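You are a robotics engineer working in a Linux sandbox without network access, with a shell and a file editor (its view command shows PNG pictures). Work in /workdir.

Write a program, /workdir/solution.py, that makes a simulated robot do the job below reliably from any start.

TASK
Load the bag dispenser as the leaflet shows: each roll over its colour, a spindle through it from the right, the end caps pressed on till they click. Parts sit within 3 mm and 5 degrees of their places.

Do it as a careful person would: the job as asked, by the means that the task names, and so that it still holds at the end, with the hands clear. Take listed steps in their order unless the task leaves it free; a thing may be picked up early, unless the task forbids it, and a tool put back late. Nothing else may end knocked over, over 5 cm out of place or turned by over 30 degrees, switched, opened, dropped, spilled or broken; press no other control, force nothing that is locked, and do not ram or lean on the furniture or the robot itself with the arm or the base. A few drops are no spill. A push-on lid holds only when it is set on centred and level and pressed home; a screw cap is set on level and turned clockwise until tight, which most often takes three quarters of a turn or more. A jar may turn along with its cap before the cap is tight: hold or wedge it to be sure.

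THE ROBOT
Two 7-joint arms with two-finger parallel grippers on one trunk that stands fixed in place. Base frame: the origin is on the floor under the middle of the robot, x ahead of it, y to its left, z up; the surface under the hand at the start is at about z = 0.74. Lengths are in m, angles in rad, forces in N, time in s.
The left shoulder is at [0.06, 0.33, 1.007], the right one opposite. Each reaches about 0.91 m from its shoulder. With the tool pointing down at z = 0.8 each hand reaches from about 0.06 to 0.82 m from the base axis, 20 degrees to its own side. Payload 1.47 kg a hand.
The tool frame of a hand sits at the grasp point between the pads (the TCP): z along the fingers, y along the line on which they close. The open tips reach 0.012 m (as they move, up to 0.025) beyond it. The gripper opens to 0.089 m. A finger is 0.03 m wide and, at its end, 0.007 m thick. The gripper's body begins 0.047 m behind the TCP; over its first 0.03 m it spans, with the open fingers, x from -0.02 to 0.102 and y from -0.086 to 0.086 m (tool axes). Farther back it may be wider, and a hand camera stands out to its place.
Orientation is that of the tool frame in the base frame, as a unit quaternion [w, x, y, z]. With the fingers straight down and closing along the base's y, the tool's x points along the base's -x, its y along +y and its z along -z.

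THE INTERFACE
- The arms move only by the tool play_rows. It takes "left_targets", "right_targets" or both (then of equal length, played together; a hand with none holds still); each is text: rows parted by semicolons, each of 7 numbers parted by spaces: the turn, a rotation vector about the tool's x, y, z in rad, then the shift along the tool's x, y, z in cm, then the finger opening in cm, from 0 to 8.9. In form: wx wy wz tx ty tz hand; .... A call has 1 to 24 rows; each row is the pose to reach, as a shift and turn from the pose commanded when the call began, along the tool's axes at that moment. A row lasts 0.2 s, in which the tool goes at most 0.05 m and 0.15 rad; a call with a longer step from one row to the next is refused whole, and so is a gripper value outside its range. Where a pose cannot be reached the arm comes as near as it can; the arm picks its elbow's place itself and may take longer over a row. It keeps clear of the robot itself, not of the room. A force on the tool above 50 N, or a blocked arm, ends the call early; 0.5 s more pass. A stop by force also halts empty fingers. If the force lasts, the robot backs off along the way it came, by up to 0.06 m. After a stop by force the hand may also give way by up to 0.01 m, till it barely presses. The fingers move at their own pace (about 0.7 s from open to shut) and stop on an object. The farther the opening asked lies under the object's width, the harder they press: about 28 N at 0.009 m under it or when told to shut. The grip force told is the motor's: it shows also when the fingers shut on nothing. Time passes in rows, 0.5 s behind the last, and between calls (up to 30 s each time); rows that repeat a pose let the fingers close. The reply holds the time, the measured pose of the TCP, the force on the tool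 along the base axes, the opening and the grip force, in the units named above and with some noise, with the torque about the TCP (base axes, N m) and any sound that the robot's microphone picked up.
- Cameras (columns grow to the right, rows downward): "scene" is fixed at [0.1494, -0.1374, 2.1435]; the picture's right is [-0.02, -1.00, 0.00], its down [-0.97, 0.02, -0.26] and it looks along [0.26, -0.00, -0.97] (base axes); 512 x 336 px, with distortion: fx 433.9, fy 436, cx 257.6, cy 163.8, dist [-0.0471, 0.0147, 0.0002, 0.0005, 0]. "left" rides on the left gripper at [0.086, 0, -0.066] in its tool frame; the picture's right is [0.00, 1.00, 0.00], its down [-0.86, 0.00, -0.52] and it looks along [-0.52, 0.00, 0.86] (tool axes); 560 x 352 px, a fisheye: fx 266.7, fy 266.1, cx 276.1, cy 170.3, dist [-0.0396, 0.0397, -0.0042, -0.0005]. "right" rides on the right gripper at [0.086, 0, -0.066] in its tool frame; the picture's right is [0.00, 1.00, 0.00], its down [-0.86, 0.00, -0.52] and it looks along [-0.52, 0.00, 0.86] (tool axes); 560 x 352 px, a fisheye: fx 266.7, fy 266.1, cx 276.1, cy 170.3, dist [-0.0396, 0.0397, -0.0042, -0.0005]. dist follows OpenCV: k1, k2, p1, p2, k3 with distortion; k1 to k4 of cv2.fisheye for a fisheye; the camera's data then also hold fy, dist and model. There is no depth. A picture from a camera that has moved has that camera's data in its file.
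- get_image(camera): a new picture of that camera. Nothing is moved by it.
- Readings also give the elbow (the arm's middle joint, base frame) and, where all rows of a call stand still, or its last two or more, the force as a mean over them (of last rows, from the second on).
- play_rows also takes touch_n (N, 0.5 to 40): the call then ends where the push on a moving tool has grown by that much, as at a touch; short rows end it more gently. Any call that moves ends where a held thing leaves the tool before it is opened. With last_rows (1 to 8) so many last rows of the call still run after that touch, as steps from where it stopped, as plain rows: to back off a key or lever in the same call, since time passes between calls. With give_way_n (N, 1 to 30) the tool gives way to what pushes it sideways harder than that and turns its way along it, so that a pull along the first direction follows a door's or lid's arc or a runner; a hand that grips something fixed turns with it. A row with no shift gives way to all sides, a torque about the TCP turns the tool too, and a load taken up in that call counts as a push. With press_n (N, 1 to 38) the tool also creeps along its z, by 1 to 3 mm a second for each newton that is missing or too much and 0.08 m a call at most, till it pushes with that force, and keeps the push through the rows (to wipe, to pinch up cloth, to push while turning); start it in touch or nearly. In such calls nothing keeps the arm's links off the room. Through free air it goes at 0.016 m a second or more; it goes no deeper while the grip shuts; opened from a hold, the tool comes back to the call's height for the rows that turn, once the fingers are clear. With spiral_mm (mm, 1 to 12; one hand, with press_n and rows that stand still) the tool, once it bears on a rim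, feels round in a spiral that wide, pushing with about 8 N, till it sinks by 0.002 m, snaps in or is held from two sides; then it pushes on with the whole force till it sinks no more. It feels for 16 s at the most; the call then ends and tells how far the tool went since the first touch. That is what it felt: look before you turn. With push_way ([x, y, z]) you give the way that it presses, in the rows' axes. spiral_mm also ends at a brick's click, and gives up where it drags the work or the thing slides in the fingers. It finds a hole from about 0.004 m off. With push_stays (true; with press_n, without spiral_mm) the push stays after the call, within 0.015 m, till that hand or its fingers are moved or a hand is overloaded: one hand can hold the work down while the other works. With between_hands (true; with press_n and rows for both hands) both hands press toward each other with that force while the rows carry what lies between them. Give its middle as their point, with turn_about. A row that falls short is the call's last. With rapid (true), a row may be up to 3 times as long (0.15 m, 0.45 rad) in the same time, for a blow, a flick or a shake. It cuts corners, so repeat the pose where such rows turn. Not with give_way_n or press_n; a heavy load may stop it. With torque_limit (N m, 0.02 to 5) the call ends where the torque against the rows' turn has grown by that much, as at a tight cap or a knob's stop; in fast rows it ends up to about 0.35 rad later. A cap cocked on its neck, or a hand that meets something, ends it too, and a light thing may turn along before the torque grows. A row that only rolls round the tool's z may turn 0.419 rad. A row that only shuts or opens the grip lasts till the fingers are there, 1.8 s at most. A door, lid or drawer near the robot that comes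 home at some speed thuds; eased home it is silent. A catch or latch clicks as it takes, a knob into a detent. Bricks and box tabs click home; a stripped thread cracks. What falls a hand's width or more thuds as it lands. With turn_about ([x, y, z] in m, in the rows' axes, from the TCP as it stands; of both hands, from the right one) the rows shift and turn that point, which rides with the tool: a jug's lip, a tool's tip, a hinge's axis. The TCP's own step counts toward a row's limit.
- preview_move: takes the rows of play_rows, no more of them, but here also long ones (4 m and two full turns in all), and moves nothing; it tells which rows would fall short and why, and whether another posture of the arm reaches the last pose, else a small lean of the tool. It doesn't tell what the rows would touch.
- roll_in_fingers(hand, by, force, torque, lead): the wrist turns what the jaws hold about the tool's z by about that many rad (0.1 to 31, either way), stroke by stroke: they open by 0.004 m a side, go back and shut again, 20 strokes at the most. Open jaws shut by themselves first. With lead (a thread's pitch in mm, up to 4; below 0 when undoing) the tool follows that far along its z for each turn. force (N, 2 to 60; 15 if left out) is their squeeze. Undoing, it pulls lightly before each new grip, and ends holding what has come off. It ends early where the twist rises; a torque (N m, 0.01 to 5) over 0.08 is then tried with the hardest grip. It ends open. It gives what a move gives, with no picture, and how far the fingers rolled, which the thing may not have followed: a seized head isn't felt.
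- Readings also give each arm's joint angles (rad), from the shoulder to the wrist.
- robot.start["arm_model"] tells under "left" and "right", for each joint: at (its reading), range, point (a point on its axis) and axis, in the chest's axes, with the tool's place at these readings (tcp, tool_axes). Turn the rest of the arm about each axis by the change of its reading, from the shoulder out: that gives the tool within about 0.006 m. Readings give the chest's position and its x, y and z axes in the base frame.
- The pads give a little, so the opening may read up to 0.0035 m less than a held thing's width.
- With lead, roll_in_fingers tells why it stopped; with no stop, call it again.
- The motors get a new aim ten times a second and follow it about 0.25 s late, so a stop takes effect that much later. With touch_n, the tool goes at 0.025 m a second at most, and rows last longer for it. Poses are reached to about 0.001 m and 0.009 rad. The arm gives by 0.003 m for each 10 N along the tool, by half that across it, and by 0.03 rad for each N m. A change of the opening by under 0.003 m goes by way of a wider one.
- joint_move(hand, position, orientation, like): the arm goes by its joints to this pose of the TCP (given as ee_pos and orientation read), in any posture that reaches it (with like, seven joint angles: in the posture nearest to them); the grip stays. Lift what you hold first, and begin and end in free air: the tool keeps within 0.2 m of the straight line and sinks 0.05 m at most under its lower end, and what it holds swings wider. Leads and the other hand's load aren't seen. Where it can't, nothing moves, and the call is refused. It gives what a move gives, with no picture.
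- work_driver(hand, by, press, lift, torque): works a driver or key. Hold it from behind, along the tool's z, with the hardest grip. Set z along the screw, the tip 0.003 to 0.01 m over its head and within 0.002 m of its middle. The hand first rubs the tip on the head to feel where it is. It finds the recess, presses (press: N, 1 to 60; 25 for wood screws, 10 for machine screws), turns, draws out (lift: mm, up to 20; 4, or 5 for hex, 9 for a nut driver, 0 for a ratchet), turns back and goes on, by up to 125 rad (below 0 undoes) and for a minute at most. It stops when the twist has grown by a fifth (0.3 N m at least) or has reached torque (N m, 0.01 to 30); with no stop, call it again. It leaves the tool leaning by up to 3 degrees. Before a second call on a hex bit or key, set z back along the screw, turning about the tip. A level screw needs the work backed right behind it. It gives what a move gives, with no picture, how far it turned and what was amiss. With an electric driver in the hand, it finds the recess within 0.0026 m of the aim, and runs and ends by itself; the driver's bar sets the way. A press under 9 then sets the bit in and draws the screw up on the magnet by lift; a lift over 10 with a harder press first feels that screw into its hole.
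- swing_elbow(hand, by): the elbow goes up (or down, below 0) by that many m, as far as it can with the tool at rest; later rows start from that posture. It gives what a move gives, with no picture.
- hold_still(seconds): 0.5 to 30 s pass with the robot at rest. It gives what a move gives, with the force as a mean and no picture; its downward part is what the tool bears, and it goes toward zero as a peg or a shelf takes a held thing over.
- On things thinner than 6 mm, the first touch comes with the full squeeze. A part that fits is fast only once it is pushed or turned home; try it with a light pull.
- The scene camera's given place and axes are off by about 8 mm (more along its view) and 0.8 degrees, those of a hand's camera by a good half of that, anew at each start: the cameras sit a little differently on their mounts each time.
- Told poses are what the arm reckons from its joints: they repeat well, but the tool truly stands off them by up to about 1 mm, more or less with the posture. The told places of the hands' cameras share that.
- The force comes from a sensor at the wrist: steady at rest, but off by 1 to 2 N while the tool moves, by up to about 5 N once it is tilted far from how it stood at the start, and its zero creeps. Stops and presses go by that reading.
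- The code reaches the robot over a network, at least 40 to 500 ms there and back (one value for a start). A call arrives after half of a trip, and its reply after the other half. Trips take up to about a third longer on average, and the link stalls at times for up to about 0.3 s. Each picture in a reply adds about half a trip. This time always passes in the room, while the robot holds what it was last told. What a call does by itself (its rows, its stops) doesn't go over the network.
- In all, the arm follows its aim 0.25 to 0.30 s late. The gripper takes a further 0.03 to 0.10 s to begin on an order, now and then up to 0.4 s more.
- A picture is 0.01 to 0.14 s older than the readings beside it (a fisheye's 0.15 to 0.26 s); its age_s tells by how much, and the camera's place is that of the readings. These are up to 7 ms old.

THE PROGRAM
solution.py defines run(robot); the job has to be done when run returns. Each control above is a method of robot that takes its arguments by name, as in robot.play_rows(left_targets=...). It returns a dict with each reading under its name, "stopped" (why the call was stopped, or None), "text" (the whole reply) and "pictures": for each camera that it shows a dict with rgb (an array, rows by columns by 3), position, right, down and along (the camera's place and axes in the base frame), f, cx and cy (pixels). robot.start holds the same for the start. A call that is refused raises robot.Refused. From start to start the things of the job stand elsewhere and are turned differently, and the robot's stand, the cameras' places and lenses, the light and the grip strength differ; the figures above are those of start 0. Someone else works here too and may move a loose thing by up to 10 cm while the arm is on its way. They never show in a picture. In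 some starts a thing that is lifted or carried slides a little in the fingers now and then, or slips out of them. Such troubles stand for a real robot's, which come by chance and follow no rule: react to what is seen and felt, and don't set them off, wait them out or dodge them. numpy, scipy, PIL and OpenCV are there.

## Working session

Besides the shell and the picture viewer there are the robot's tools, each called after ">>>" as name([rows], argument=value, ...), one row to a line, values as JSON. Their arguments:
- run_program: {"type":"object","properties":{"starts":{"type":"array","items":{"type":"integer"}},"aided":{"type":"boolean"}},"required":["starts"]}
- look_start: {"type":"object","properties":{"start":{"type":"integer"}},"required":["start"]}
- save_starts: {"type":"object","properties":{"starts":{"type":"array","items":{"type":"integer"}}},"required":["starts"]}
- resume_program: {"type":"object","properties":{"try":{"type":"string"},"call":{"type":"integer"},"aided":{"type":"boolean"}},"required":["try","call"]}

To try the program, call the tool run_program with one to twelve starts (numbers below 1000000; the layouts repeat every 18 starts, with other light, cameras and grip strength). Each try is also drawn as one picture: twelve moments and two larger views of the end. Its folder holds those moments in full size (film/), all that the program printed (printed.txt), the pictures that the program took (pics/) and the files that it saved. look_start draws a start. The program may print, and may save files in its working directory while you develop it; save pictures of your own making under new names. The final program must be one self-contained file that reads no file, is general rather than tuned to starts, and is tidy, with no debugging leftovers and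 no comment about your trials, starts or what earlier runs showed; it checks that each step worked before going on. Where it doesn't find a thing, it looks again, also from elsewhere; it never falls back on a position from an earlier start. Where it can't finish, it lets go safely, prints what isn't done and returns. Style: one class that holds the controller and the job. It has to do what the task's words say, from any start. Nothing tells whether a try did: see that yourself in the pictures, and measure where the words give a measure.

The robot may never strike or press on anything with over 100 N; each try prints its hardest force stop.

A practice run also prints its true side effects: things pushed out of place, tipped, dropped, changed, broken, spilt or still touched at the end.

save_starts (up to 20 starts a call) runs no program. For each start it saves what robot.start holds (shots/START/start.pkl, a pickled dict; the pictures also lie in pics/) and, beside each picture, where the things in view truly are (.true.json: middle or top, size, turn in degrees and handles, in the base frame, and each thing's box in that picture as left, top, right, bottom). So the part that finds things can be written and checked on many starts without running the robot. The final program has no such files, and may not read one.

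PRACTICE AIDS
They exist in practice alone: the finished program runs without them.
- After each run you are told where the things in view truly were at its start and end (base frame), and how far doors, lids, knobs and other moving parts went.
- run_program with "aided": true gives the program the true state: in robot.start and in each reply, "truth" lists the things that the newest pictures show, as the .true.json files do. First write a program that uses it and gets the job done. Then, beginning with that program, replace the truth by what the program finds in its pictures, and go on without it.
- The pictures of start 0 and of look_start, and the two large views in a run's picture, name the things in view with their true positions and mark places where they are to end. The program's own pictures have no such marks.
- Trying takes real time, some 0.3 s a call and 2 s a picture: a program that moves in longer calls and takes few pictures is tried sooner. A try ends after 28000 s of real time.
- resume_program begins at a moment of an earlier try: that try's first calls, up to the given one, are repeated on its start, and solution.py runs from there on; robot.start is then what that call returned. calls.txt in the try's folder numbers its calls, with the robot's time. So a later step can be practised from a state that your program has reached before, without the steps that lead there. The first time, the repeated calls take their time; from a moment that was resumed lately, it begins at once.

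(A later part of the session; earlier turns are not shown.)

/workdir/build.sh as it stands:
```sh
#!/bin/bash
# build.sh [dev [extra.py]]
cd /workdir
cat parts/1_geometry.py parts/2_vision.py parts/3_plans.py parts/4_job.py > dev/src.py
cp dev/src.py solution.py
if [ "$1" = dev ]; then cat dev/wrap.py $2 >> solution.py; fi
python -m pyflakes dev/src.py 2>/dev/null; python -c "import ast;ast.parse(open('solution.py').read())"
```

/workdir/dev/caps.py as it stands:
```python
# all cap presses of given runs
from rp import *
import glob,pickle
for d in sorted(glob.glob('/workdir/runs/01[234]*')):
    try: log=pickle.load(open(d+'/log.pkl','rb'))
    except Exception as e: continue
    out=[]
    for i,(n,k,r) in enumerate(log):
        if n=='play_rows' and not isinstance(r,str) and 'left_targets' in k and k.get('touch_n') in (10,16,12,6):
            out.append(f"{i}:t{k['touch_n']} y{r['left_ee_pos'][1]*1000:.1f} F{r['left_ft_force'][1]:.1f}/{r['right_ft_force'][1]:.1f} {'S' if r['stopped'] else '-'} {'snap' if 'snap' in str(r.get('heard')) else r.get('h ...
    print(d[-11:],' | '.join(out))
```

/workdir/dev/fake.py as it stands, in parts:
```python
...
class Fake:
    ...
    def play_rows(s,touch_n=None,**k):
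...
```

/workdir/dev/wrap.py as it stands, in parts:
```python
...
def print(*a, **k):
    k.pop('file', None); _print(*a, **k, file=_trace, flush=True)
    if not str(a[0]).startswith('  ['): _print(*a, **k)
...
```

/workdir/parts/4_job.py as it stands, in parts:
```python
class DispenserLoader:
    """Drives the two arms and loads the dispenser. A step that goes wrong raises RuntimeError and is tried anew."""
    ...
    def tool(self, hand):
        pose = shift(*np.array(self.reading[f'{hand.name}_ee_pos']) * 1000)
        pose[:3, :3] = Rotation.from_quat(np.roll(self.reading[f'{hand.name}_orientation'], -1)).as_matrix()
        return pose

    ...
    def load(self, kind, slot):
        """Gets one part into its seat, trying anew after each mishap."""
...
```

>>> run_program(starts=[32,39,40,42,48,55], aided=true)

```text
start 32: the program ran to its end; ended at 719 s after 356 calls; force stops 0; side effects: none; picture: runs/016_start32/film.png
truly, at the start (base frame, m): green bag roll middle [0.678, 0.146, 0.769], turned -4.0 degrees; spindle middle [0.458, -0.383, 0.761], turned 39.0 degrees; black bag roll middle [0.522, 0.156, 0.769], turned -4.0 degrees; spindle middle [0.504, -0.345, 0.761], turned 39.0 degrees; blue bag roll middle [0.6, 0.151, 0.769], turned -4.0 degrees; spindle middle [0.55, -0.308, 0.761], turned -141.0 degrees; end cap middle [0.493, 0.018, 0.753], turned 54.0 degrees; end cap middle [0.426, -0.058, 0.753], turned 89.0 degrees; end cap middle [0.651, 0.013, 0.753], turned 103.0 degrees; spindle rest middle [0.499, -0.339, 0.752], turned -51.0 degrees; dispenser leaflet middle [0.812, -0.193, 0.873], turned -95.0 degrees; roll board middle [0.6, 0.151, 0.744], turned -94.0 degrees
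truly, at the end (base frame, m): green bag roll middle [0.482, -0.126, 0.797], turned 0.0 degrees; spindle middle [0.482, -0.131, 0.797], turned 0.0 degrees; black bag roll middle [0.561, -0.126, 0.797], turned 0.0 degrees; spindle middle [0.561, -0.131, 0.797], turned 0.0 degrees; blue bag roll middle [0.638, -0.126, 0.797], turned -180.0 degrees; spindle middle [0.639, -0.131, 0.797], turned 0.0 degrees; end cap middle [0.482, -0.036, 0.797], turned 173.0 degrees; end cap middle [0.639, -0.036, 0.797], turned 179.0 degrees; end cap middle [0.561, -0.036, 0.797], turned 0.0 degrees; yellow cloth middle [0.372, 0.635, 0.757], its own corners [[0.292, 0.663, 0.741], [0.308, 0.583, 0.741], [0.49, 0.588, 0.741], [0.344, 0.71, 0.769]], 28% lying open; squeegee strip middle [0.525, -0.565, 0.747], turned -2.0 degrees; hair comb middle [0.525, -0.61, 0.754], turned 2.0 degrees; pink cloth middle [0.542, 0.638, 0.759], its own corners [[0.475, 0.697, 0.741], [0.534, 0.651, 0.741], [0.563, 0.519, 0.741], [0.502, 0.695, 0.753]], 22% lying open; spindle rest middle [0.499, -0.339, 0.752], turned -51.0 degrees; front castor middle [0.652, -0.559, 0.747], turned 3.0 degrees; front castor middle [0.65, -0.607, 0.747], turned -5.0 degrees
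The dispenser is loaded.
calls 357 pictures 94 cpu 63

start 39: the program ran to its end; ended at 617 s after 332 calls; force stops 0; side effects: none; picture: runs/016_start39/film.png
truly, at the start (base frame, m): green bag roll middle [0.742, 0.145, 0.769], turned 2.0 degrees; spindle middle [0.549, -0.412, 0.761], turned -36.0 degrees; black bag roll middle [0.586, 0.138, 0.769], turned 2.0 degrees; spindle middle [0.598, -0.448, 0.761], turned -36.0 degrees; blue bag roll middle [0.664, 0.141, 0.769], turned 2.0 degrees; spindle middle [0.645, -0.482, 0.761], turned 144.0 degrees; end cap middle [0.432, -0.038, 0.753], turned 100.0 degrees; end cap middle [0.563, 0.037, 0.753], turned 54.0 degrees; end cap middle [0.692, -0.011, 0.753], turned 76.0 degrees; roll board middle [0.664, 0.141, 0.744], turned -88.0 degrees; yellow cloth middle [0.372, 0.585, 0.757], its own corners [[0.292, 0.613, 0.741], [0.308, 0.533, 0.741], [0.49, 0.538, 0.741], [0.344, 0.66, 0.769]], 28% lying open; pink cloth middle [0.542, 0.588, 0.759], its own corners [[0.475, 0.647, 0.741], [0.534, 0.601, 0.741], [0.563, 0.469, 0.741], [0.502, 0.645, 0.753]], 22% lying open
truly, at the end (base frame, m): green bag roll middle [0.482, -0.175, 0.797], turned 0.0 degrees; spindle middle [0.482, -0.181, 0.797], turned 0.0 degrees; black bag roll middle [0.56, -0.176, 0.797], turned 180.0 degrees; spindle middle [0.561, -0.181, 0.797], turned 0.0 degrees; blue bag roll middle [0.638, -0.175, 0.797], turned 0.0 degrees; spindle middle [0.639, -0.181, 0.797], turned 180.0 degrees; end cap middle [0.483, -0.086, 0.797], turned 175.0 degrees; end cap middle [0.561, -0.086, 0.797], turned 0.0 degrees; end cap middle [0.639, -0.086, 0.797], turned 0.0 degrees; yellow cloth middle [0.372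, 0.585, 0.757], its own corners [[0.292, 0.613, 0.741], [0.308, 0.533, 0.741], [0.49, 0.538, 0.741], [0.344, 0.66, 0.769]], 28% lying open; pink cloth middle [0.542, 0.588, 0.759], its own corners [[0.475, 0.647, 0.741], [0.534, 0.601, 0.741], [0.563, 0.469, 0.741], [0.502, 0.645, 0.753]], 22% lying open; squeegee strip middle [0.525, -0.615, 0.747], turned -2.0 degrees; hair comb middle [0.525, -0.66, 0.754], turned 2.0 degrees; spindle rest middle [0.601, -0.441, 0.752], turned -126.0 degrees; front castor middle [0.652, -0.609, 0.747], turned 3.0 degrees; front castor middle [0.65, -0.657, 0.747], turned -5.0 degrees
The dispenser is loaded.
calls 333 pictures 86 cpu 63

start 40: the program ran to its end; ended at 676 s after 335 calls; force stops 0; side effects: none; picture: runs/016_start40/film.png
truly, at the start (base frame, m): green bag roll middle [0.699, 0.094, 0.769], turned -23.0 degrees; spindle middle [0.43, -0.439, 0.761], turned -8.0 degrees; black bag roll middle [0.555, 0.154, 0.769], turned -23.0 degrees; spindle middle [0.489, -0.447, 0.761], turned -8.0 degrees; blue bag roll middle [0.627, 0.124, 0.769], turned -23.0 degrees; spindle middle [0.547, -0.455, 0.761], turned 172.0 degrees; end cap middle [0.56, -0.017, 0.753], turned 99.0 degrees; end cap middle [0.668, -0.06, 0.753], turned 92.0 degrees; end cap middle [0.715, -0.011, 0.753], turned 121.0 degrees; roll board middle [0.627, 0.124, 0.744], turned -113.0 degrees; spindle rest middle [0.489, -0.44, 0.752], turned -98.0 degrees
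truly, at the end (base frame, m): green bag roll middle [0.532, -0.175, 0.797], turned 0.0 degrees; spindle middle [0.689, -0.18, 0.797], turned -180.0 degrees; black bag roll middle [0.61, -0.175, 0.797], turned -180.0 degrees; spindle middle [0.61, -0.18, 0.797], turned 180.0 degrees; blue bag roll middle [0.688, -0.175, 0.797], turned -180.0 degrees; spindle middle [0.533, -0.18, 0.797], turned 0.0 degrees; end cap middle [0.533, -0.086, 0.797], turned 0.0 degrees; end cap middle [0.61, -0.086, 0.797], turned 0.0 degrees; end cap middle [0.689, -0.086, 0.797], turned -180.0 degrees; yellow cloth middle [0.422, 0.586, 0.757], its own corners [[0.341, 0.613, 0.741], [0.358, 0.533, 0.741], [0.539, 0.538, 0.741], [0.394, 0.66, 0.769]], 28% lying open; spindle rest middle [0.49, -0.44, 0.752], turned -98.0 degrees; pink cloth middle [0.592, 0.588, 0.759], its own corners [[0.525, 0.647, 0.741], [0.584, 0.601, 0.741], [0.613, 0.47, 0.741], [0.552, 0.645, 0.753]], 22% lying open; squeegee strip middle [0.575, -0.615, 0.747], turned -2.0 degrees; hair comb middle [0.575, -0.66, 0.754], turned 2.0 degrees; front castor middle [0.702, -0.609, 0.747], turned 3.0 degrees; front castor middle [0.7, -0.657, 0.747], turned -5.0 degrees
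The dispenser is loaded.
calls 336 pictures 87 cpu 69

start 42: the program ran to its end; ended at 718 s after 334 calls; force stops 0; side effects: none; picture: runs/016_start42/film.png
truly, at the start (base frame, m): green bag roll middle [0.559, 0.155, 0.769], turned 26.0 degrees; spindle middle [0.525, -0.44, 0.761], turned -7.0 degrees; black bag roll middle [0.419, 0.086, 0.769], turned 26.0 degrees; spindle middle [0.584, -0.448, 0.761], turned -7.0 degrees; blue bag roll middle [0.489, 0.121, 0.769], turned 26.0 degrees; spindle middle [0.642, -0.455, 0.761], turned 173.0 degrees; end cap middle [0.559, -0.017, 0.753], turned 66.0 degrees; end cap middle [0.574, -0.061, 0.753], turned 120.0 degrees; end cap middle [0.67, 0.011, 0.753], turned 71.0 degrees; roll board middle [0.489, 0.121, 0.744], turned -64.0 degrees
truly, at the end (base frame, m): green bag roll middle [0.532, -0.175, 0.797], turned 0.0 degrees; spindle middle [0.533, -0.18, 0.797], turned 180.0 degrees; black bag roll middle [0.61, -0.174, 0.797], turned 180.0 degrees; spindle middle [0.689, -0.18, 0.797], turned -180.0 degrees; blue bag roll middle [0.689, -0.174, 0.797], turned -180.0 degrees; spindle middle [0.61, -0.18, 0.797], turned 180.0 degrees; end cap middle [0.533, -0.086, 0.797], turned 180.0 degrees; end cap middle [0.611, -0.086, 0.797], turned 0.0 degrees; end cap middle [0.689, -0.086, 0.797], turned 180.0 degrees; yellow cloth middle [0.422, 0.586, 0.757], its own corners [[0.341, 0.613, 0.741], [0.358, 0.533, 0.741], [0.539, 0.538, 0.741], [0.394, 0.66, 0.769]], 28% lying open; pink cloth middle [0.592, 0.588, 0.759], its own corners [[0.525, 0.647, 0.741], [0.584, 0.601, 0.741], [0.613, 0.47, 0.741], [0.552, 0.645, 0.753]], 22% lying open; spindle rest middle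 [0.583, -0.44, 0.752], turned -98.0 degrees; squeegee strip middle [0.575, -0.615, 0.747], turned -2.0 degrees; hair comb middle [0.575, -0.66, 0.754], turned 2.0 degrees; front castor middle [0.702, -0.609, 0.747], turned 3.0 degrees; front castor middle [0.7, -0.657, 0.747], turned -5.0 degrees
The dispenser is loaded.
calls 335 pictures 86 cpu 69

start 48: the program ran to its end; ended at 630 s after 327 calls; force stops 0; side effects: none; picture: runs/016_start48/film.png
truly, at the start (base frame, m): green bag roll middle [0.771, 0.128, 0.769], turned -7.0 degrees; spindle middle [0.432, -0.372, 0.761], turned 1.0 degrees; black bag roll middle [0.616, 0.147, 0.769], turned -7.0 degrees; spindle middle [0.492, -0.371, 0.761], turned 1.0 degrees; blue bag roll middle [0.693, 0.138, 0.769], turned -7.0 degrees; spindle middle [0.551, -0.37, 0.761], turned -179.0 degrees; end cap middle [0.612, 0.024, 0.753], turned 93.0 degrees; end cap middle [0.526, -0.065, 0.753], turned 95.0 degrees; end cap middle [0.66, -0.027, 0.753], turned 70.0 degrees; spindle rest middle [0.491, -0.363, 0.752], turned -89.0 degrees; roll board middle [0.693, 0.138, 0.744], turned -97.0 degrees
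truly, at the end (base frame, m): green bag roll middle [0.533, -0.176, 0.797], turned 0.0 degrees; spindle middle [0.688, -0.18, 0.797], turned 180.0 degrees; black bag roll middle [0.611, -0.176, 0.797], turned 180.0 degrees; spindle middle [0.611, -0.18, 0.797], turned 0.0 degrees; blue bag roll middle [0.689, -0.175, 0.797], turned 0.0 degrees; spindle middle [0.532, -0.18, 0.797], turned 180.0 degrees; end cap middle [0.688, -0.086, 0.797], turned 180.0 degrees; end cap middle [0.532, -0.086, 0.797], turned 180.0 degrees; end cap middle [0.611, -0.086, 0.797], turned 0.0 degrees; yellow cloth middle [0.422, 0.586, 0.757], its own corners [[0.341, 0.613, 0.741], [0.358, 0.533, 0.741], [0.539, 0.538, 0.741], [0.394, 0.66, 0.769]], 28% lying open; spindle rest middle [0.491, -0.363, 0.752], turned -89.0 degrees; pink cloth middle [0.592, 0.588, 0.759], its own corners [[0.525, 0.647, 0.741], [0.584, 0.601, 0.741], [0.613, 0.47, 0.741], [0.552, 0.645, 0.753]], 22% lying open; squeegee strip middle [0.575, -0.615, 0.747], turned -2.0 degrees; hair comb middle [0.575, -0.66, 0.754], turned 2.0 degrees; front castor middle [0.702, -0.609, 0.747], turned 3.0 degrees; front castor middle [0.7, -0.657, 0.747], turned -5.0 degrees
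The dispenser is loaded.
calls 328 pictures 84 cpu 71

start 55: the program ran to its end; ended at 616 s after 354 calls; force stops 0; side effects: none; picture: runs/016_start55/film.png
truly, at the start (base frame, m): green bag roll middle [0.563, 0.254, 0.769], turned 13.0 degrees; spindle middle [0.432, -0.356, 0.761], turned 12.0 degrees; black bag roll middle [0.411, 0.218, 0.769], turned 13.0 degrees; spindle middle [0.491, -0.343, 0.761], turned 12.0 degrees; blue bag roll middle [0.487, 0.236, 0.769], turned 13.0 degrees; spindle middle [0.548, -0.331, 0.761], turned -168.0 degrees; end cap middle [0.392, 0.008, 0.753], turned 70.0 degrees; end cap middle [0.601, 0.04, 0.753], turned 90.0 degrees; end cap middle [0.539, 0.093, 0.753], turned 111.0 degrees; roll board middle [0.487, 0.236, 0.744], turned -77.0 degrees
truly, at the end (base frame, m): green bag roll middle [0.483, -0.076, 0.797], turned -180.0 degrees; spindle middle [0.638, -0.08, 0.797], turned 0.0 degrees; black bag roll middle [0.56, -0.075, 0.797], turned 0.0 degrees; spindle middle [0.483, -0.08, 0.797], turned 180.0 degrees; blue bag roll middle [0.639, -0.076, 0.797], turned -180.0 degrees; spindle middle [0.56, -0.08, 0.797], turned -180.0 degrees; end cap middle [0.638, 0.014, 0.797], turned 0.0 degrees; end cap middle [0.56, 0.014, 0.797], turned 1.0 degrees; end cap middle [0.483, 0.014, 0.797], turned 178.0 degrees; hair comb middle [0.525, -0.56, 0.754], turned 2.0 degrees; squeegee strip middle [0.525, -0.515, 0.747], turned -2.0 degrees; yellow cloth middle [0.372, 0.686, 0.757], its own corners [[0.291, 0.713, 0.741], [0.308, 0.633, 0.741], [0.489, 0.638, 0.741], [0.344, 0.76, 0.769]], 28% lying open; spindle rest middle [0.49, -0.336, 0.752], turned -77.0 degrees; pink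 cloth middle [0.542, 0.688, 0.759], its own corners [[0.475, 0.747, 0.741], [0.534, 0.701, 0.741], [0.563, 0.57, 0.741], [0.501, 0.745, 0.753]], 22% lying open; sole plate middle [0.565, -0.676, 0.747], turned -180.0 degrees; front castor middle [0.652, -0.509, 0.747], turned 3.0 degrees
The dispenser is loaded.
calls 355 pictures 92 cpu 59
```

```bash
cd /workdir/dev && python sm.py 016; sed -i "s/runs\/01\[234\]\*/runs\/016*/; s/in (10,16,12,6)/in (35,)/" caps.py && python caps.py; python sm.py 016 "centre "; grep -h "Trying" ../runs/01[0-4]*/trace.txt | sort | uniq -c | sort -rn
```

```text
== 016_start32
    The dispenser is loaded.
    calls 357 pictures 94 cpu 63
    rol@28:bed | rol@63:bed | rol@97:bed | spi@130:A 149 0 | spi@161:A 149 0 | spi@191:A 148 -1 | cap@223: | cap@251: | cap@280:set |   swings 3
== 016_start39
    The dispenser is loaded.
    calls 333 pictures 86 cpu 63
    rol@27:bed | rol@62:bed | rol@95:bed | spi@128:A 149 0 | spi@162:A 148 1 | spi@193:A 149 1 | cap@225: | cap@255: | cap@284: |   swings 2
== 016_start40
    The dispenser is loaded.
    calls 336 pictures 87 cpu 69
    rol@30:bed | rol@64:bed | rol@98:bed | spi@130:A 148 0 | spi@166:A 148 0 | spi@195:A 149 0 | cap@225: | cap@256: | cap@285: |   swings 6
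== 016_start42
    The dispenser is loaded.
    calls 335 pictures 86 cpu 69
    rol@30:bed | rol@63:bed | rol@96:bed | spi@128:A 148 0 | spi@162:A 148 0 | spi@194:A 148 2 | cap@225: | cap@255: | cap@285: |   swings 8
== 016_start48
    The dispenser is loaded.
    calls 328 pictures 84 cpu 71
    rol@30:bed | rol@63:bed | rol@96:bed | spi@130:A 148 0 | spi@161:A 148 -1 | spi@192:A 149 0 | cap@222: | cap@251: | cap@279: |   swings 6
== 016_start55
    The dispenser is loaded.
    calls 355 pictures 92 cpu 59
    rol@28:bed | rol@61:bed | rol@94:bed | spi@131:A 148 12 A 148 2 | spi@176:A 149 1 | spi@209:A 148 0 | cap@242: | cap@272: | cap@302: |   swings 8
016_start32 242:t35 y-25.2 F17.1/-19.1 - snap | 271:t35 y-22.6 F12.8/-16.0 - snap | 328:t35 y-22.9 F12.1/-13.8 - snap
016_start39 246:t35 y-76.4 F18.6/-19.2 - snap | 275:t35 y-78.0 F18.0/-16.6 - snap | 304:t35 y-72.8 F8.8/-12.8 - snap
016_start40 245:t35 y-73.3 F15.5/-15.3 - snap | 276:t35 y-73.3 F14.1/-13.6 - snap | 305:t35 y-72.7 F14.5/-11.9 - snap
016_start42 246:t35 y-72.4 F14.7/-15.8 - snap | 276:t35 y-69.0 F15.3/-13.1 - snap | 306:t35 y-72.3 F13.4/-11.8 - snap
016_start48 242:t35 y-78.7 F17.9/-16.1 - snap | 270:t35 y-74.9 F11.0/-13.2 - snap | 299:t35 y-74.9 F10.3/-11.6 - snap
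016_start55 263:t35 y24.9 F20.3/-18.9 - snap | 291:t35 y28.2 F11.4/-14.7 - snap | 322:t35 y26.8 F10.3/-14.0 - snap
== 016_start32
  [centre -78 [-0.6 -0.8  0. ] [-0.3 -0.3]
  [centre 0 [ 0.4 -1.  -0. ] [ 0.2 -0.5]
  [centre 78 [-0.2 -0.3  0.1] [-0.4 -0.9]
== 016_start39
  [centre -78 [-0.3 -0.4  0. ] [-0.6  0. ]
  [centre 0 [-0.1 -0.4 -0.1] [-0.3  0.2]
  [centre 78 [-0.8 -1.3 -0. ] [-0.7 -0.2]
== 016_start40
  [centre -78 [-0.7 -1.3  0. ] [-0.7  0.5]
  [centre 0 [-0.4 -0.2 -0. ] [-0.6  0.2]
  [centre 78 [ 0.6 -1.1  0.1] [0.4 0. ]
== 016_start42
  [centre -78 [ 0.6 -0.2  0. ] [-0.1 -0. ]
  [centre 0 [ 0.2  0.3 -0. ] [-0.1  0.9]
  [centre 78 [0.8 0.3 0.1] [0.4 0.3]
== 016_start48
  [centre -78 [ 0.7 -1.1 -0. ] [ 0.4 -0.9]
  [centre 0 [ 0.4 -1.1 -0.1] [ 0.8 -0.4]
  [centre 78 [ 0.6 -1.2  0. ] [ 0.5 -0.8]
== 016_start55
  [centre -78 [ 0.  -0.1  0. ] [-0.3 -0. ]
  [centre 0 [-0.4  0.5 -0. ] [-0.7  0. ]
  [centre 78 [ 0.5 -0.6  0.1] [ 0.7 -0.1]
     10 Trying again: the fingers met something on the way down to the spindle.
      8 Trying again: the spindle is fast on the dispenser.
      3 Trying again: there is no clear way for the left hand.
      3 Trying again: the left hand did not get there: out of reach.
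      2 Trying again: the roll slipped out of the left hand.
      1 Trying again: the right hand did not get there: out of reach.
      1 Trying again: the cap is fast on the dispenser.
```

View /workdir/runs/016_start48/film.png

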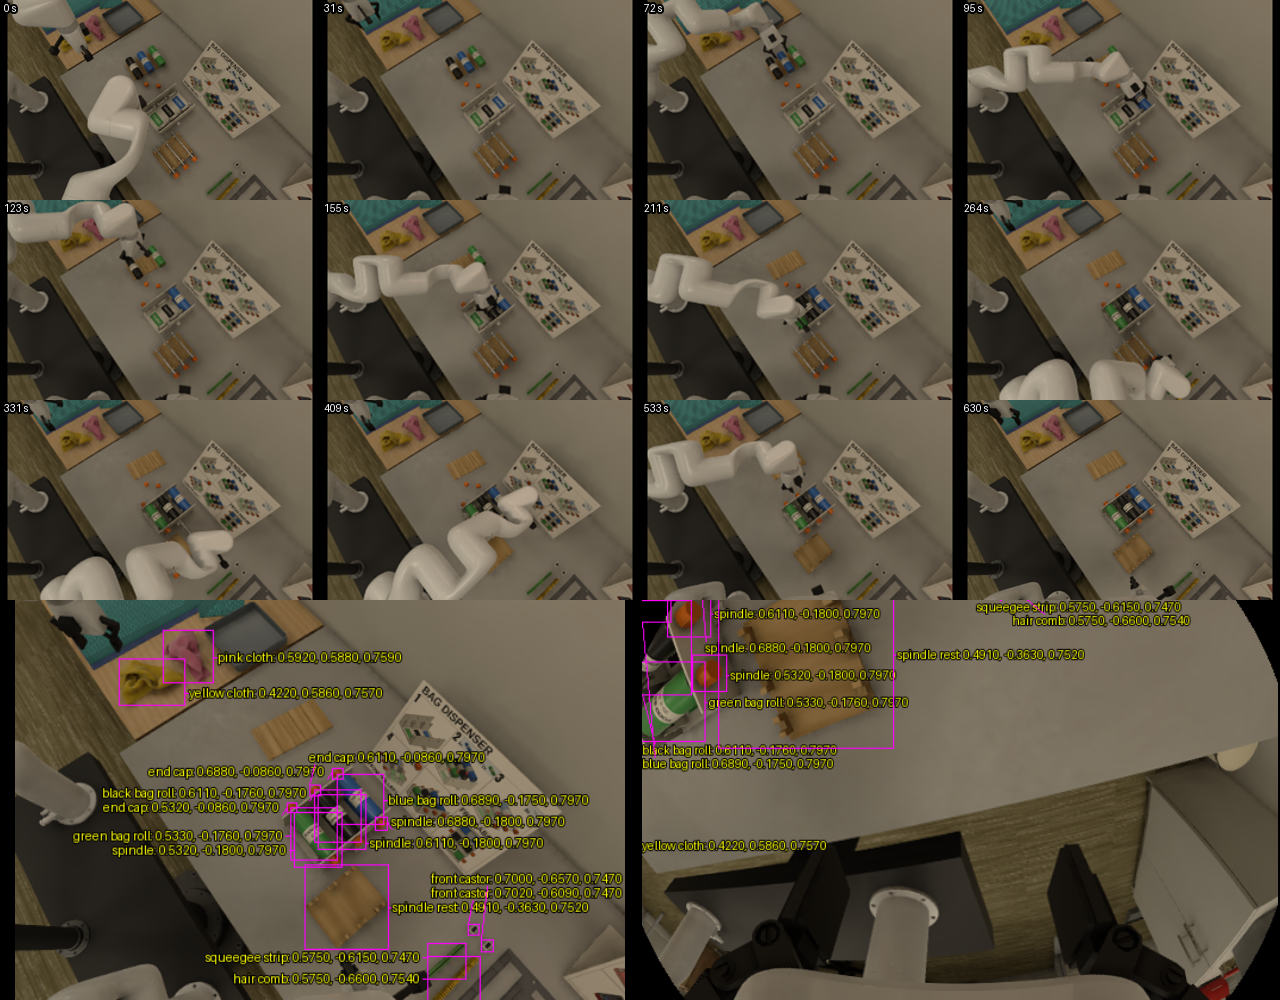

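```bash
cd /workdir/dev && cat > moved.py <<'EOF'
import sys,glob,pickle,numpy as np
from numpy.linalg import norm
for d in sorted(glob.glob(f'/workdir/runs/{sys.argv[1]}*')):
    try: log=pickle.load(open(d+'/log.pkl','rb'))
    except Exception: continue
    seen=[]; out=[]
    for i,(n,k,r) in enumerate(log):
        if isinstance(r,str): continue
        if 'left_ee_pos' in r: H=[np.array(r[h+'_ee_pos']) for h in ('left','right')]
        if n not in('get_image','start'): continue
        for t in r.get('truth',[]):
            if 'centre' not in t or not any(x in t['name'] for x in('roll','spindle','cap')): continue
            c=np.array(t['centre'])
            if c[2]>0.78: continue
            same=[s for s in seen if s[0]==t['name']]
            if any(norm(s[1]-c)<0.008 for s in same): continue
            if len(same)>=(3 if t['name'] in('spindle','end cap') else 1): out.append(f"{i} {t['name']} {np.round(c*1000).astype(int)}")
            seen.append((t['name'],c))
    if out: print(d[-11:],' | '.join(out[:7]))
EOF
python moved.py 0
```

```text
Traceback (most recent call last):
  File "/workdir/dev/moved.py", line 7, in <module>
    for i,(n,k,r) in enumerate(log):
          ^^^^^^^
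ValueError: too many values to unpack (expected 3)
```

```bash
cd /workdir/dev && python moved.py 00[6-9]; python moved.py 01
```

```text
010_start21 348 spindle [ 653 -492  761] | 348 spindle rest [ 608 -452  752] | 400 spindle [ 660 -500  761] | 400 spindle rest [ 613 -462  752] | 512 spindle rest [ 618 -478  752]
013_start29 105 green bag roll [526 194 769] | 303 end cap [429  65 753]
014_start32 264 end cap [410  85 753] | 348 end cap [432  66 753]
014_start33 261 end cap [475 115 753]
014_start35 313 end cap [638  14 753]
015_start30 335 end cap [482  14 753] | 913 end cap [482  -5 753]
015_start32 285 end cap [411  85 753] | 396 end cap [432  65 753]
015_start37 273 end cap [428  94 753] | 293 end cap [509 114 753]
015_start39 324 end cap [429  -4 753] | 385 end cap [430  43 753] | 445 end cap [431  14 753] | 1384 end cap [431  23 753]
015_start40 299 end cap [481  14 753] | 880 end cap [479  -6 753]
015_start42 275 end cap [544  -7 753] | 295 end cap [441 -46 753] | 318 end cap [521 -28 753]
016_start32 309 end cap [431  65 753]Traceback (most recent call last):
  File "/workdir/dev/moved.py", line 7, in <module>
    for i,(n,k,r) in enumerate(log):
          ^^^^^^^
ValueError: too many values to unpack (expected 3)
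```

```bash
cd /workdir/dev && cat > inject.py <<'EOF'


# ================= development only: drops a part of each kind somewhere on its way
_play, _approach, _init = DispenserLoader.play, DispenserLoader.approach, DispenserLoader.__init__
def init(self, robot):
    _init(self, robot)
    rng = np.random.default_rng(int(robot.start['pictures']['left']['rgb'].sum()))
    self.plan = {k: [int(rng.integers(0, 3)), rng.uniform(0.1, 0.95)] for k in DROP}
    self.drop_at = None
    print('plan', self.plan)
def approach(self, hand, goals):
    plan = self.plan.get(hand.held.kind)
    if plan:
        plan[0] -= 1
        if plan[0] == -1: self.drop_at = plan[1]
    try: return _approach(self, hand, goals)
    finally: self.drop_at = None
def play(self, hand, poses, touch=0):
    if self.drop_at is not None and hand.held and len(poses) > 4:
        n = max(1, int(len(poses) * self.drop_at)); self.drop_at = None
        _play(self, hand, poses[:n])
        print('dropping', hand.held.kind, 'at', self.tool(hand)[:3, 3], 'call', len(self.robot.log))
        self.robot.play_rows(**{hand.name + '_targets': ';'.join(['0 0 0 0 0 0 %.1f' % (hand.grasp.width / 10 + 1.5)] * 3)})
        return _play(self, hand, [hand.aim] * 3)
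    return _play(self, hand, poses, touch)
DispenserLoader.__init__, DispenserLoader.approach, DispenserLoader.play = init, approach, play
DROP = ('roll', 'spindle', 'cap')
EOF
cd .. && ./build.sh dev dev/inject.py; grep -B3 -A3 -h "slipped" runs/01[0-4]*/trace.txt | cut -c1-200 | head -30; cd dev; python - <<'EOF'
import pickle,glob,numpy as np
for d in sorted(glob.glob('/workdir/runs/0*')):
    try: log=pickle.load(open(d+'/log.pkl','rb'))
    except Exception: continue
    for i,l in enumerate(log):
        if len(l)==3 and not isinstance(l[2],str) and 'left the tool' in str(l[2].get('stopped')):
            print(d[-12:],i,l[2]['left_ee_pos'],log[i-1][2].get('left_ee_pos'),l[2]['left_width'],l[2]['right_width'],l[2].get('heard'))
EOF
```

```text
  [66-71] take ['left', 'roll']  (0.1s)
  [72-73] measure_held ['left'] grip [-0.3 -0.9  7.7] axis [-179.     0.1    1.7] | err [ 1.2 -0.4  1.1] yaw 69.5 tilt 90 (1.3s)
  [75-76] advance ['left', 4] 12.74 (0.0s)
  [76-77] advance ['left', '', ''] !! the roll slipped out of the left hand
Trying again: the roll slipped out of the left hand.
  [79-83] inspect ['roll', 'black'] [ 561.1 -126.4  796.9] axis [ -2.4 100.   -0.1] q 0.79 | err [ 1.1 -0.4 -0.1] yaw 0.4 tilt 90 (2.3s)
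  [83-83] best_grasp ['left', 'roll'] cost 0.3 grip [-0.   0.   7.4] axis [-100.    0.    0.] z [   0.    -0.1 -100. ] y [-100.    -2.4    0. ] (0.1s)
  [83-88] take ['left', 'roll']  (0.1s)
--
  [94-98] inspect ['roll', 'green'] [603.7 204.3 768. ] axis [ 3.5 99.9 -0.7] q 0.99 | err [ 0.7  0.3 -1. ] yaw -0.0 tilt 90 (2.5s)
  [98-98] best_grasp ['left', 'roll'] cost 0.2 grip [0.  0.  7.4] axis [100.   0.   0.] z [  -0.    -0.7 -100. ] y [99.9 -3.5 -0. ] (0.1s)
  [98-103] take ['left', 'roll']  (0.1s)
Trying again: the roll slipped out of the left hand.
  [106-110] inspect ['roll', 'green'] [526.  194.4 769.4] axis [  2.3 100.   -1. ] q 0.98 | err [0.  0.4 0.4] yaw 0.7 tilt 90 (2.4s)
  [110-110] best_grasp ['left', 'roll'] cost 0.0 grip [-0.   0.   7.4] axis [-100.    0.    0.] z [  -0.   -1. -100.] y [-100.     2.3    0. ] (0.0s)
  [110-115] take ['left', 'roll']  (0.1s)
/009_start19 39 [0.5315, 0.1373, 0.8792] [0.4864, 0.2362, 0.7773] 0.0 0.0889 None
/009_start19 52 [0.5219, 0.1588, 0.8804] [0.4877, 0.2258, 0.7773] 0.0 0.0889 None
/013_start27 76 [0.5602, -0.1259, 0.8602] [0.5609, -0.1267, 0.8178] 0.0 0.0889 None
/013_start29 103 [0.5866, 0.1538, 0.8805] [0.6036, 0.2032, 0.7759] 0.0 0.0889 None
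```

>>> run_program(starts=[56,57,58,59,60,61], aided=true)

```text
start 56: the program ran to its end; ended at 794 s after 408 calls; force stops 0; side effects: none; picture: runs/017_start56/film.png
truly, at the start (base frame, m): green bag roll middle [0.673, 0.102, 0.769], turned -8.0 degrees; spindle middle [0.394, -0.406, 0.761], turned -18.0 degrees; black bag roll middle [0.518, 0.124, 0.769], turned -8.0 degrees; spindle middle [0.451, -0.424, 0.761], turned -18.0 degrees; blue bag roll middle [0.596, 0.113, 0.769], turned -8.0 degrees; spindle middle [0.507, -0.442, 0.761], turned 162.0 degrees; end cap middle [0.405, -0.021, 0.753], turned 79.0 degrees; end cap middle [0.503, -0.045, 0.753], turned 56.0 degrees; end cap middle [0.599, -0.004, 0.753], turned 113.0 degrees; roll board middle [0.596, 0.113, 0.744], turned -98.0 degrees
truly, at the end (base frame, m): green bag roll middle [0.481, -0.175, 0.797], turned 0.0 degrees; spindle middle [0.638, -0.18, 0.797], turned 0.0 degrees; black bag roll middle [0.56, -0.175, 0.797], turned 0.0 degrees; spindle middle [0.56, -0.18, 0.797], turned 180.0 degrees; blue bag roll middle [0.638, -0.176, 0.797], turned -180.0 degrees; spindle middle [0.483, -0.18, 0.797], turned 180.0 degrees; end cap middle [0.638, -0.086, 0.797], turned 180.0 degrees; end cap middle [0.483, -0.086, 0.797], turned 2.0 degrees; end cap middle [0.561, -0.086, 0.797], turned 0.0 degrees; yellow cloth middle [0.372, 0.586, 0.757], its own corners [[0.291, 0.613, 0.741], [0.308, 0.533, 0.741], [0.489, 0.538, 0.741], [0.344, 0.66, 0.769]], 28% lying open; spindle rest middle [0.451, -0.416, 0.752], turned -108.0 degrees; pink cloth middle [0.542, 0.588, 0.759], its own corners [[0.475, 0.647, 0.741], [0.534, 0.601, 0.741], [0.563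, 0.47, 0.741], [0.502, 0.645, 0.753]], 22% lying open; squeegee strip middle [0.525, -0.615, 0.747], turned -2.0 degrees; hair comb middle [0.525, -0.66, 0.754], turned 2.0 degrees; front castor middle [0.652, -0.609, 0.747], turned 3.0 degrees; front castor middle [0.65, -0.657, 0.747], turned -5.0 degrees
plan {'roll': [1, 0.20982452511775818], 'spindle': [0, 0.8468413659059192], 'cap': [2, 0.6711473284868977]}
dropping roll at [520.  124.  845.3] call 75
Trying again: the roll slipped out of the left hand.
Trying again: the roll slipped out of the left hand.
dropping spindle at [ 481.4 -456.3  837.5] call 171
Trying again: the spindle slipped out of the right hand.
dropping cap at [563.4 -35.6 839.9] call 358
Trying again: the cap slipped out of the left hand.
The dispenser is loaded.
calls 409 pictures 112 cpu 79

start 57: the program ran to its end; ended at 777 s after 430 calls; force stops 0; side effects: none; picture: runs/017_start57/film.png
truly, at the start (base frame, m): green bag roll middle [0.742, 0.145, 0.769], turned 2.0 degrees; spindle middle [0.549, -0.412, 0.761], turned -36.0 degrees; black bag roll middle [0.586, 0.138, 0.769], turned 2.0 degrees; spindle middle [0.598, -0.447, 0.761], turned -36.0 degrees; blue bag roll middle [0.664, 0.142, 0.769], turned 2.0 degrees; spindle middle [0.646, -0.482, 0.761], turned 144.0 degrees; end cap middle [0.432, -0.038, 0.753], turned 100.0 degrees; end cap middle [0.563, 0.037, 0.753], turned 54.0 degrees; end cap middle [0.692, -0.01, 0.753], turned 76.0 degrees; roll board middle [0.664, 0.142, 0.744], turned -88.0 degrees
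truly, at the end (base frame, m): green bag roll middle [0.482, -0.176, 0.797], turned 0.0 degrees; spindle middle [0.483, -0.18, 0.797], turned 0.0 degrees; black bag roll middle [0.56, -0.174, 0.797], turned 0.0 degrees; spindle middle [0.561, -0.18, 0.797], turned 0.0 degrees; blue bag roll middle [0.64, -0.175, 0.797], turned 0.0 degrees; spindle middle [0.639, -0.18, 0.797], turned 180.0 degrees; end cap middle [0.483, -0.086, 0.797], turned 0.0 degrees; end cap middle [0.561, -0.086, 0.797], turned 0.0 degrees; end cap middle [0.639, -0.086, 0.797], turned -1.0 degrees; yellow cloth middle [0.372, 0.586, 0.757], its own corners [[0.291, 0.613, 0.741], [0.308, 0.533, 0.741], [0.489, 0.538, 0.741], [0.344, 0.66, 0.769]], 28% lying open; pink cloth middle [0.542, 0.588, 0.759], its own corners [[0.475, 0.647, 0.741], [0.534, 0.601, 0.741], [0.563, 0.47, 0.741], [0.502, 0.645, 0.753]], 22% lying open; squeegee strip middle [0.525, -0.615, 0.747], turned -2.0 degrees; hair comb middle [0.525, -0.66, 0.754], turned 2.0 degrees; spindle rest middle [0.597, -0.438, 0.752], turned -126.0 degrees; front castor middle [0.652, -0.609, 0.747], turned 3.0 degrees; front castor middle [0.65, -0.657, 0.747], turned -5.0 degrees
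plan {'roll': [0, 0.2806532900310523], 'spindle': [0, 0.1833785690965078], 'cap': [2, 0.9496234726147433]}
dropping roll at [664.1 149.3 879.6] call 44
Trying again: the roll slipped out of the left hand.
dropping spindle at [ 491.1 -493.7  832.9] call 161
Trying again: the spindle slipped out of the right hand.
Trying again: the spindle cannot be brought to its place in this grip.
Trying again: the spindle cannot be brought to its place in this grip.
dropping cap at [637.8 -48.4 815.9] call 382
Trying again: the cap slipped out of the left hand.
The dispenser is loaded.
calls 431 pictures 113 cpu 81

start 58: the program ran to its end; ended at 2989 s after 1302 calls; force stops 0; side effects: none; picture: runs/017_start58/film.png
truly, at the start (base frame, m): green bag roll middle [0.699, 0.094, 0.769], turned -23.0 degrees; spindle middle [0.43, -0.439, 0.761], turned -8.0 degrees; black bag roll middle [0.555, 0.154, 0.769], turned -23.0 degrees; spindle middle [0.489, -0.447, 0.761], turned -8.0 degrees; blue bag roll middle [0.627, 0.124, 0.769], turned -23.0 degrees; spindle middle [0.547, -0.455, 0.761], turned 172.0 degrees; end cap middle [0.56, -0.017, 0.753], turned 99.0 degrees; end cap middle [0.668, -0.06, 0.753], turned 92.0 degrees; end cap middle [0.715, -0.011, 0.753], turned 121.0 degrees; spindle rest middle [0.489, -0.44, 0.752], turned -98.0 degrees; roll board middle [0.627, 0.124, 0.744], turned -113.0 degrees
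truly, at the end (base frame, m): green bag roll middle [0.532, -0.176, 0.797], turned -180.0 degrees; spindle middle [0.688, -0.18, 0.797], turned 0.0 degrees; black bag roll middle [0.61, -0.175, 0.797], turned 180.0 degrees; spindle middle [0.611, -0.18, 0.797], turned 0.0 degrees; blue bag roll middle [0.691, -0.175, 0.797], turned 0.0 degrees; spindle middle [0.532, -0.18, 0.797], turned 0.0 degrees; end cap middle [0.532, -0.086, 0.797], turned 10.0 degrees; end cap middle [0.635, -0.085, 0.753], turned 93.0 degrees; end cap middle [0.611, -0.086, 0.797], turned 179.0 degrees; yellow cloth middle [0.422, 0.586, 0.757], its own corners [[0.341, 0.613, 0.741], [0.358, 0.533, 0.741], [0.539, 0.538, 0.741], [0.394, 0.66, 0.769]], 28% lying open; spindle rest middle [0.488, -0.439, 0.752], turned -97.0 degrees; pink cloth middle [0.592, 0.588, 0.759], its own corners [[0.525, 0.647, 0.741], [0.584, 0.601, 0.741], [0.613, 0.47, 0.741], [0.552, 0.645, 0.753]], 22% lying open; squeegee strip middle [0.575, -0.615, 0.747], turned -2.0 degrees; hair comb middle [0.575, -0.66, 0.754], turned 2.0 degrees; front castor middle [0.702, -0.609, 0.747], turned 3.0 degrees; front castor middle [0.7, -0.657, 0.747], turned -5.0 degrees
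ap was found that can be taken.
Trying again: the left hand did not get there: out of reach.
Trying again: the left hand did not get there: out of reach.
Trying again: the left hand did not get there: out of reach.
Trying again: the left hand did not get there: out of reach.
Trying again: the left hand did not get there: out of reach.
Trying again: the left hand did not get there: out of reach.
That did not work: the left hand did not get there: out of reach.
That did not work: the left hand did not get there: out of reach.
That did not work: the left hand did not get there: out of reach.
Trying again: the left hand did not get there: out of reach.
Trying again: the left hand did not get there: out of reach.
Trying again: the left hand did not get there: out of reach.
Trying again: the left hand did not get there: out of reach.
Trying again: the left hand did not get there: out of reach.
Trying again: the left hand did not get there: out of reach.
Trying again: the left hand did not get there: out of reach.
Trying again: the left hand did not get there: out of reach.
Trying again: the left hand did not get there: out of reach.
Trying again: the left hand did not get there: out of reach.
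Trying again: the left hand did not get there: out of reach.
Trying again: the left hand did not get there: out of reach.
Trying again: the left hand did not get there: out of reach.
Trying again: the left hand did not get there: out of reach.
Trying again: the left hand did not get there: out of reach.
Trying again: the left hand did not get there: out of reach.
Trying again: the left hand did not get there: out of reach.
Trying again: the left hand did not get there: out of reach.
Trying again: the left hand did not get there: out of reach.
Trying again: the left hand did not get there: out of reach.
That did not work: the left hand did not get there: out of reach.
That did not work: the left hand did not get there: out of reach.
That did not work: the left hand did not get there: out of reach.
That did not work: the left hand did not get there: out of reach.
That did not work: the left hand did not get there: out of reach.
That did not work: the left hand did not get there: out of reach.
That did not work: the left hand did not get there: out of reach.
That did not work: the left hand did not get there: out of reach.
That did not work: the left hand did not get there: out of reach.
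Not done, or not seen in its place: middle cap, back cap.
calls 1303 pictures 490 cpu 528

start 59: the program ran to its end; ended at 808 s after 429 calls; force stops 0; side effects: none; picture: runs/017_start59/film.png
truly, at the start (base frame, m): green bag roll middle [0.626, 0.168, 0.769], turned 12.0 degrees; spindle middle [0.442, -0.39, 0.761], turned -1.0 degrees; black bag roll middle [0.473, 0.134, 0.769], turned 12.0 degrees; spindle middle [0.502, -0.391, 0.761], turned -1.0 degrees; blue bag roll middle [0.549, 0.151, 0.769], turned 12.0 degrees; spindle middle [0.561, -0.392, 0.761], turned 179.0 degrees; end cap middle [0.546, -0.037, 0.753], turned 67.0 degrees; end cap middle [0.621, -0.007, 0.753], turned 56.0 degrees; end cap middle [0.72, -0.004, 0.753], turned 75.0 degrees; roll board middle [0.549, 0.151, 0.744], turned -77.0 degrees
truly, at the end (base frame, m): green bag roll middle [0.533, -0.175, 0.797], turned 0.0 degrees; spindle middle [0.689, -0.18, 0.797], turned 180.0 degrees; black bag roll middle [0.611, -0.176, 0.797], turned 180.0 degrees; spindle middle [0.533, -0.18, 0.797], turned -180.0 degrees; blue bag roll middle [0.688, -0.175, 0.797], turned -180.0 degrees; spindle middle [0.609, -0.181, 0.797], turned -180.0 degrees; end cap middle [0.533, -0.086, 0.797], turned -1.0 degrees; end cap middle [0.609, -0.086, 0.797], turned 179.0 degrees; end cap middle [0.689, -0.086, 0.797], turned 180.0 degrees; yellow cloth middle [0.422, 0.586, 0.757], its own corners [[0.341, 0.613, 0.741], [0.358, 0.533, 0.741], [0.539, 0.538, 0.741], [0.394, 0.66, 0.769]], 28% lying open; spindle rest middle [0.502, -0.383, 0.752], turned -91.0 degrees; pink cloth middle [0.592, 0.588, 0.759], its own corners [[0.525, 0.647, 0.741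], [0.584, 0.601, 0.741], [0.613, 0.47, 0.741], [0.552, 0.645, 0.753]], 22% lying open; squeegee strip middle [0.575, -0.615, 0.747], turned -2.0 degrees; hair comb middle [0.575, -0.66, 0.754], turned 2.0 degrees; front castor middle [0.702, -0.609, 0.747], turned 3.0 degrees; front castor middle [0.7, -0.657, 0.747], turned -5.0 degrees
plan {'roll': [1, 0.5325001988612971], 'spindle': [2, 0.5714733851852545], 'cap': [0, 0.7933973002828165]}
dropping roll at [536.  -13.1 880.1] call 75
Trying again: the roll slipped out of the left hand.
dropping spindle at [ 584.1 -470.5  860.4] call 232
Trying again: the spindle slipped out of the right hand.
dropping cap at [529.8 -47.5 839.6] call 301
Trying again: the cap slipped out of the left hand.
The dispenser is loaded.
calls 430 pictures 109 cpu 85

start 60: the program ran to its end; ended at 840 s after 449 calls; force stops 0; side effects: none; picture: runs/017_start60/film.png
truly, at the start (base frame, m): green bag roll middle [0.559, 0.155, 0.769], turned 26.0 degrees; spindle middle [0.525, -0.44, 0.761], turned -7.0 degrees; black bag roll middle [0.419, 0.086, 0.769], turned 26.0 degrees; spindle middle [0.584, -0.448, 0.761], turned -7.0 degrees; blue bag roll middle [0.489, 0.121, 0.769], turned 26.0 degrees; spindle middle [0.642, -0.455, 0.761], turned 173.0 degrees; end cap middle [0.559, -0.017, 0.753], turned 66.0 degrees; end cap middle [0.574, -0.061, 0.753], turned 120.0 degrees; end cap middle [0.67, 0.011, 0.753], turned 71.0 degrees; roll board middle [0.489, 0.121, 0.744], turned -64.0 degrees
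truly, at the end (base frame, m): green bag roll middle [0.532, -0.176, 0.797], turned 0.0 degrees; spindle middle [0.532, -0.18, 0.797], turned 180.0 degrees; black bag roll middle [0.61, -0.175, 0.797], turned -180.0 degrees; spindle middle [0.688, -0.18, 0.797], turned 0.0 degrees; blue bag roll middle [0.689, -0.175, 0.797], turned -180.0 degrees; spindle middle [0.609, -0.18, 0.797], turned -180.0 degrees; end cap middle [0.532, -0.086, 0.797], turned 180.0 degrees; end cap middle [0.609, -0.086, 0.797], turned 180.0 degrees; end cap middle [0.689, -0.086, 0.797], turned 0.0 degrees; yellow cloth middle [0.422, 0.586, 0.757], its own corners [[0.341, 0.613, 0.741], [0.358, 0.533, 0.741], [0.539, 0.538, 0.741], [0.394, 0.66, 0.769]], 28% lying open; pink cloth middle [0.592, 0.588, 0.759], its own corners [[0.525, 0.647, 0.741], [0.584, 0.601, 0.741], [0.613, 0.47, 0.741], [0.552, 0.645, 0.753]], 22% lying open; spindle rest middle [0.583, -0.44, 0.752], turned -96.0 degrees; squeegee strip middle [0.575, -0.615, 0.747], turned -2.0 degrees; hair comb middle [0.575, -0.66, 0.754], turned 2.0 degrees; front castor middle [0.702, -0.609, 0.747], turned 3.0 degrees; front castor middle [0.7, -0.657, 0.747], turned -5.0 degrees
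plan {'roll': [1, 0.1534087837383201], 'spindle': [1, 0.4278363750658194], 'cap': [2, 0.6443040707483128]}
dropping roll at [413.7  93.4 879.6] call 73
Trying again: the roll slipped out of the left hand.
dropping spindle at [ 626.6 -552.9  859.7] call 187
Trying again: the spindle slipped out of the right hand.
dropping cap at [682.3 -30.9 839.7] call 326
Trying again: the cap slipped out of the left hand.
Trying again: the fingers met something on the way down to the cap.
The dispenser is loaded.
calls 450 pictures 117 cpu 105

start 61: the program ran to its end; ended at 801 s after 393 calls; force stops 0; side effects: none; picture: runs/017_start61/film.png
truly, at the start (base frame, m): green bag roll middle [0.676, 0.173, 0.769], turned 1.0 degrees; spindle middle [0.499, -0.383, 0.761], turned 16.0 degrees; black bag roll middle [0.52, 0.171, 0.769], turned 1.0 degrees; spindle middle [0.557, -0.367, 0.761], turned 16.0 degrees; blue bag roll middle [0.598, 0.172, 0.769], turned 1.0 degrees; spindle middle [0.613, -0.35, 0.761], turned -164.0 degrees; end cap middle [0.459, 0.03, 0.753], turned 50.0 degrees; end cap middle [0.636, -0.022, 0.753], turned 106.0 degrees; end cap middle [0.656, 0.067, 0.753], turned 102.0 degrees; spindle rest middle [0.554, -0.36, 0.752], turned -74.0 degrees; roll board middle [0.598, 0.172, 0.744], turned -89.0 degrees; dispenser leaflet middle [0.843, -0.104, 0.873], turned -94.0 degrees
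truly, at the end (base frame, m): green bag roll middle [0.482, -0.126, 0.797], turned -180.0 degrees; spindle middle [0.481, -0.131, 0.797], turned 180.0 degrees; black bag roll middle [0.56, -0.125, 0.797], turned 180.0 degrees; spindle middle [0.561, -0.131, 0.797], turned -180.0 degrees; blue bag roll middle [0.639, -0.126, 0.797], turned -180.0 degrees; spindle middle [0.639, -0.131, 0.797], turned 0.0 degrees; end cap middle [0.481, -0.036, 0.797], turned 180.0 degrees; end cap middle [0.56, -0.036, 0.797], turned 0.0 degrees; end cap middle [0.638, -0.036, 0.797], turned 0.0 degrees; yellow cloth middle [0.372, 0.635, 0.757], its own corners [[0.292, 0.663, 0.741], [0.308, 0.583, 0.741], [0.49, 0.588, 0.741], [0.344, 0.71, 0.769]], 28% lying open; squeegee strip middle [0.525, -0.565, 0.747], turned -2.0 degrees; hair comb middle [0.525, -0.61, 0.754], turned 2.0 degrees; pink cloth middle [0.542, 0.638, 0.759], its own corners [[0.475, 0.697, 0.741], [0.534, 0.651, 0.741], [0.563, 0.519, 0.741], [0.502, 0.695, 0.753]], 22% lying open; spindle rest middle [0.554, -0.36, 0.752], turned -74.0 degrees; front castor middle [0.652, -0.559, 0.747], turned 3.0 degrees; front castor middle [0.65, -0.607, 0.747], turned -5.0 degrees
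plan {'roll': [0, 0.2733919511882716], 'spindle': [1, 0.5368819175681928], 'cap': [2, 0.15189336115649832]}
dropping roll at [574.  120.7 880.2] call 42
Trying again: the roll slipped out of the left hand.
Trying again: the spindle cannot be brought to its place in this grip.
dropping spindle at [ 385.9 -513.7  904.5] call 162
Trying again: the spindle slipped out of the right hand.
Trying again: the spindle cannot be brought to its place in this grip.
dropping cap at [652.9  75.4 804.3] call 344
Trying again: the cap slipped out of the left hand.
The dispenser is loaded.
calls 394 pictures 105 cpu 82
```

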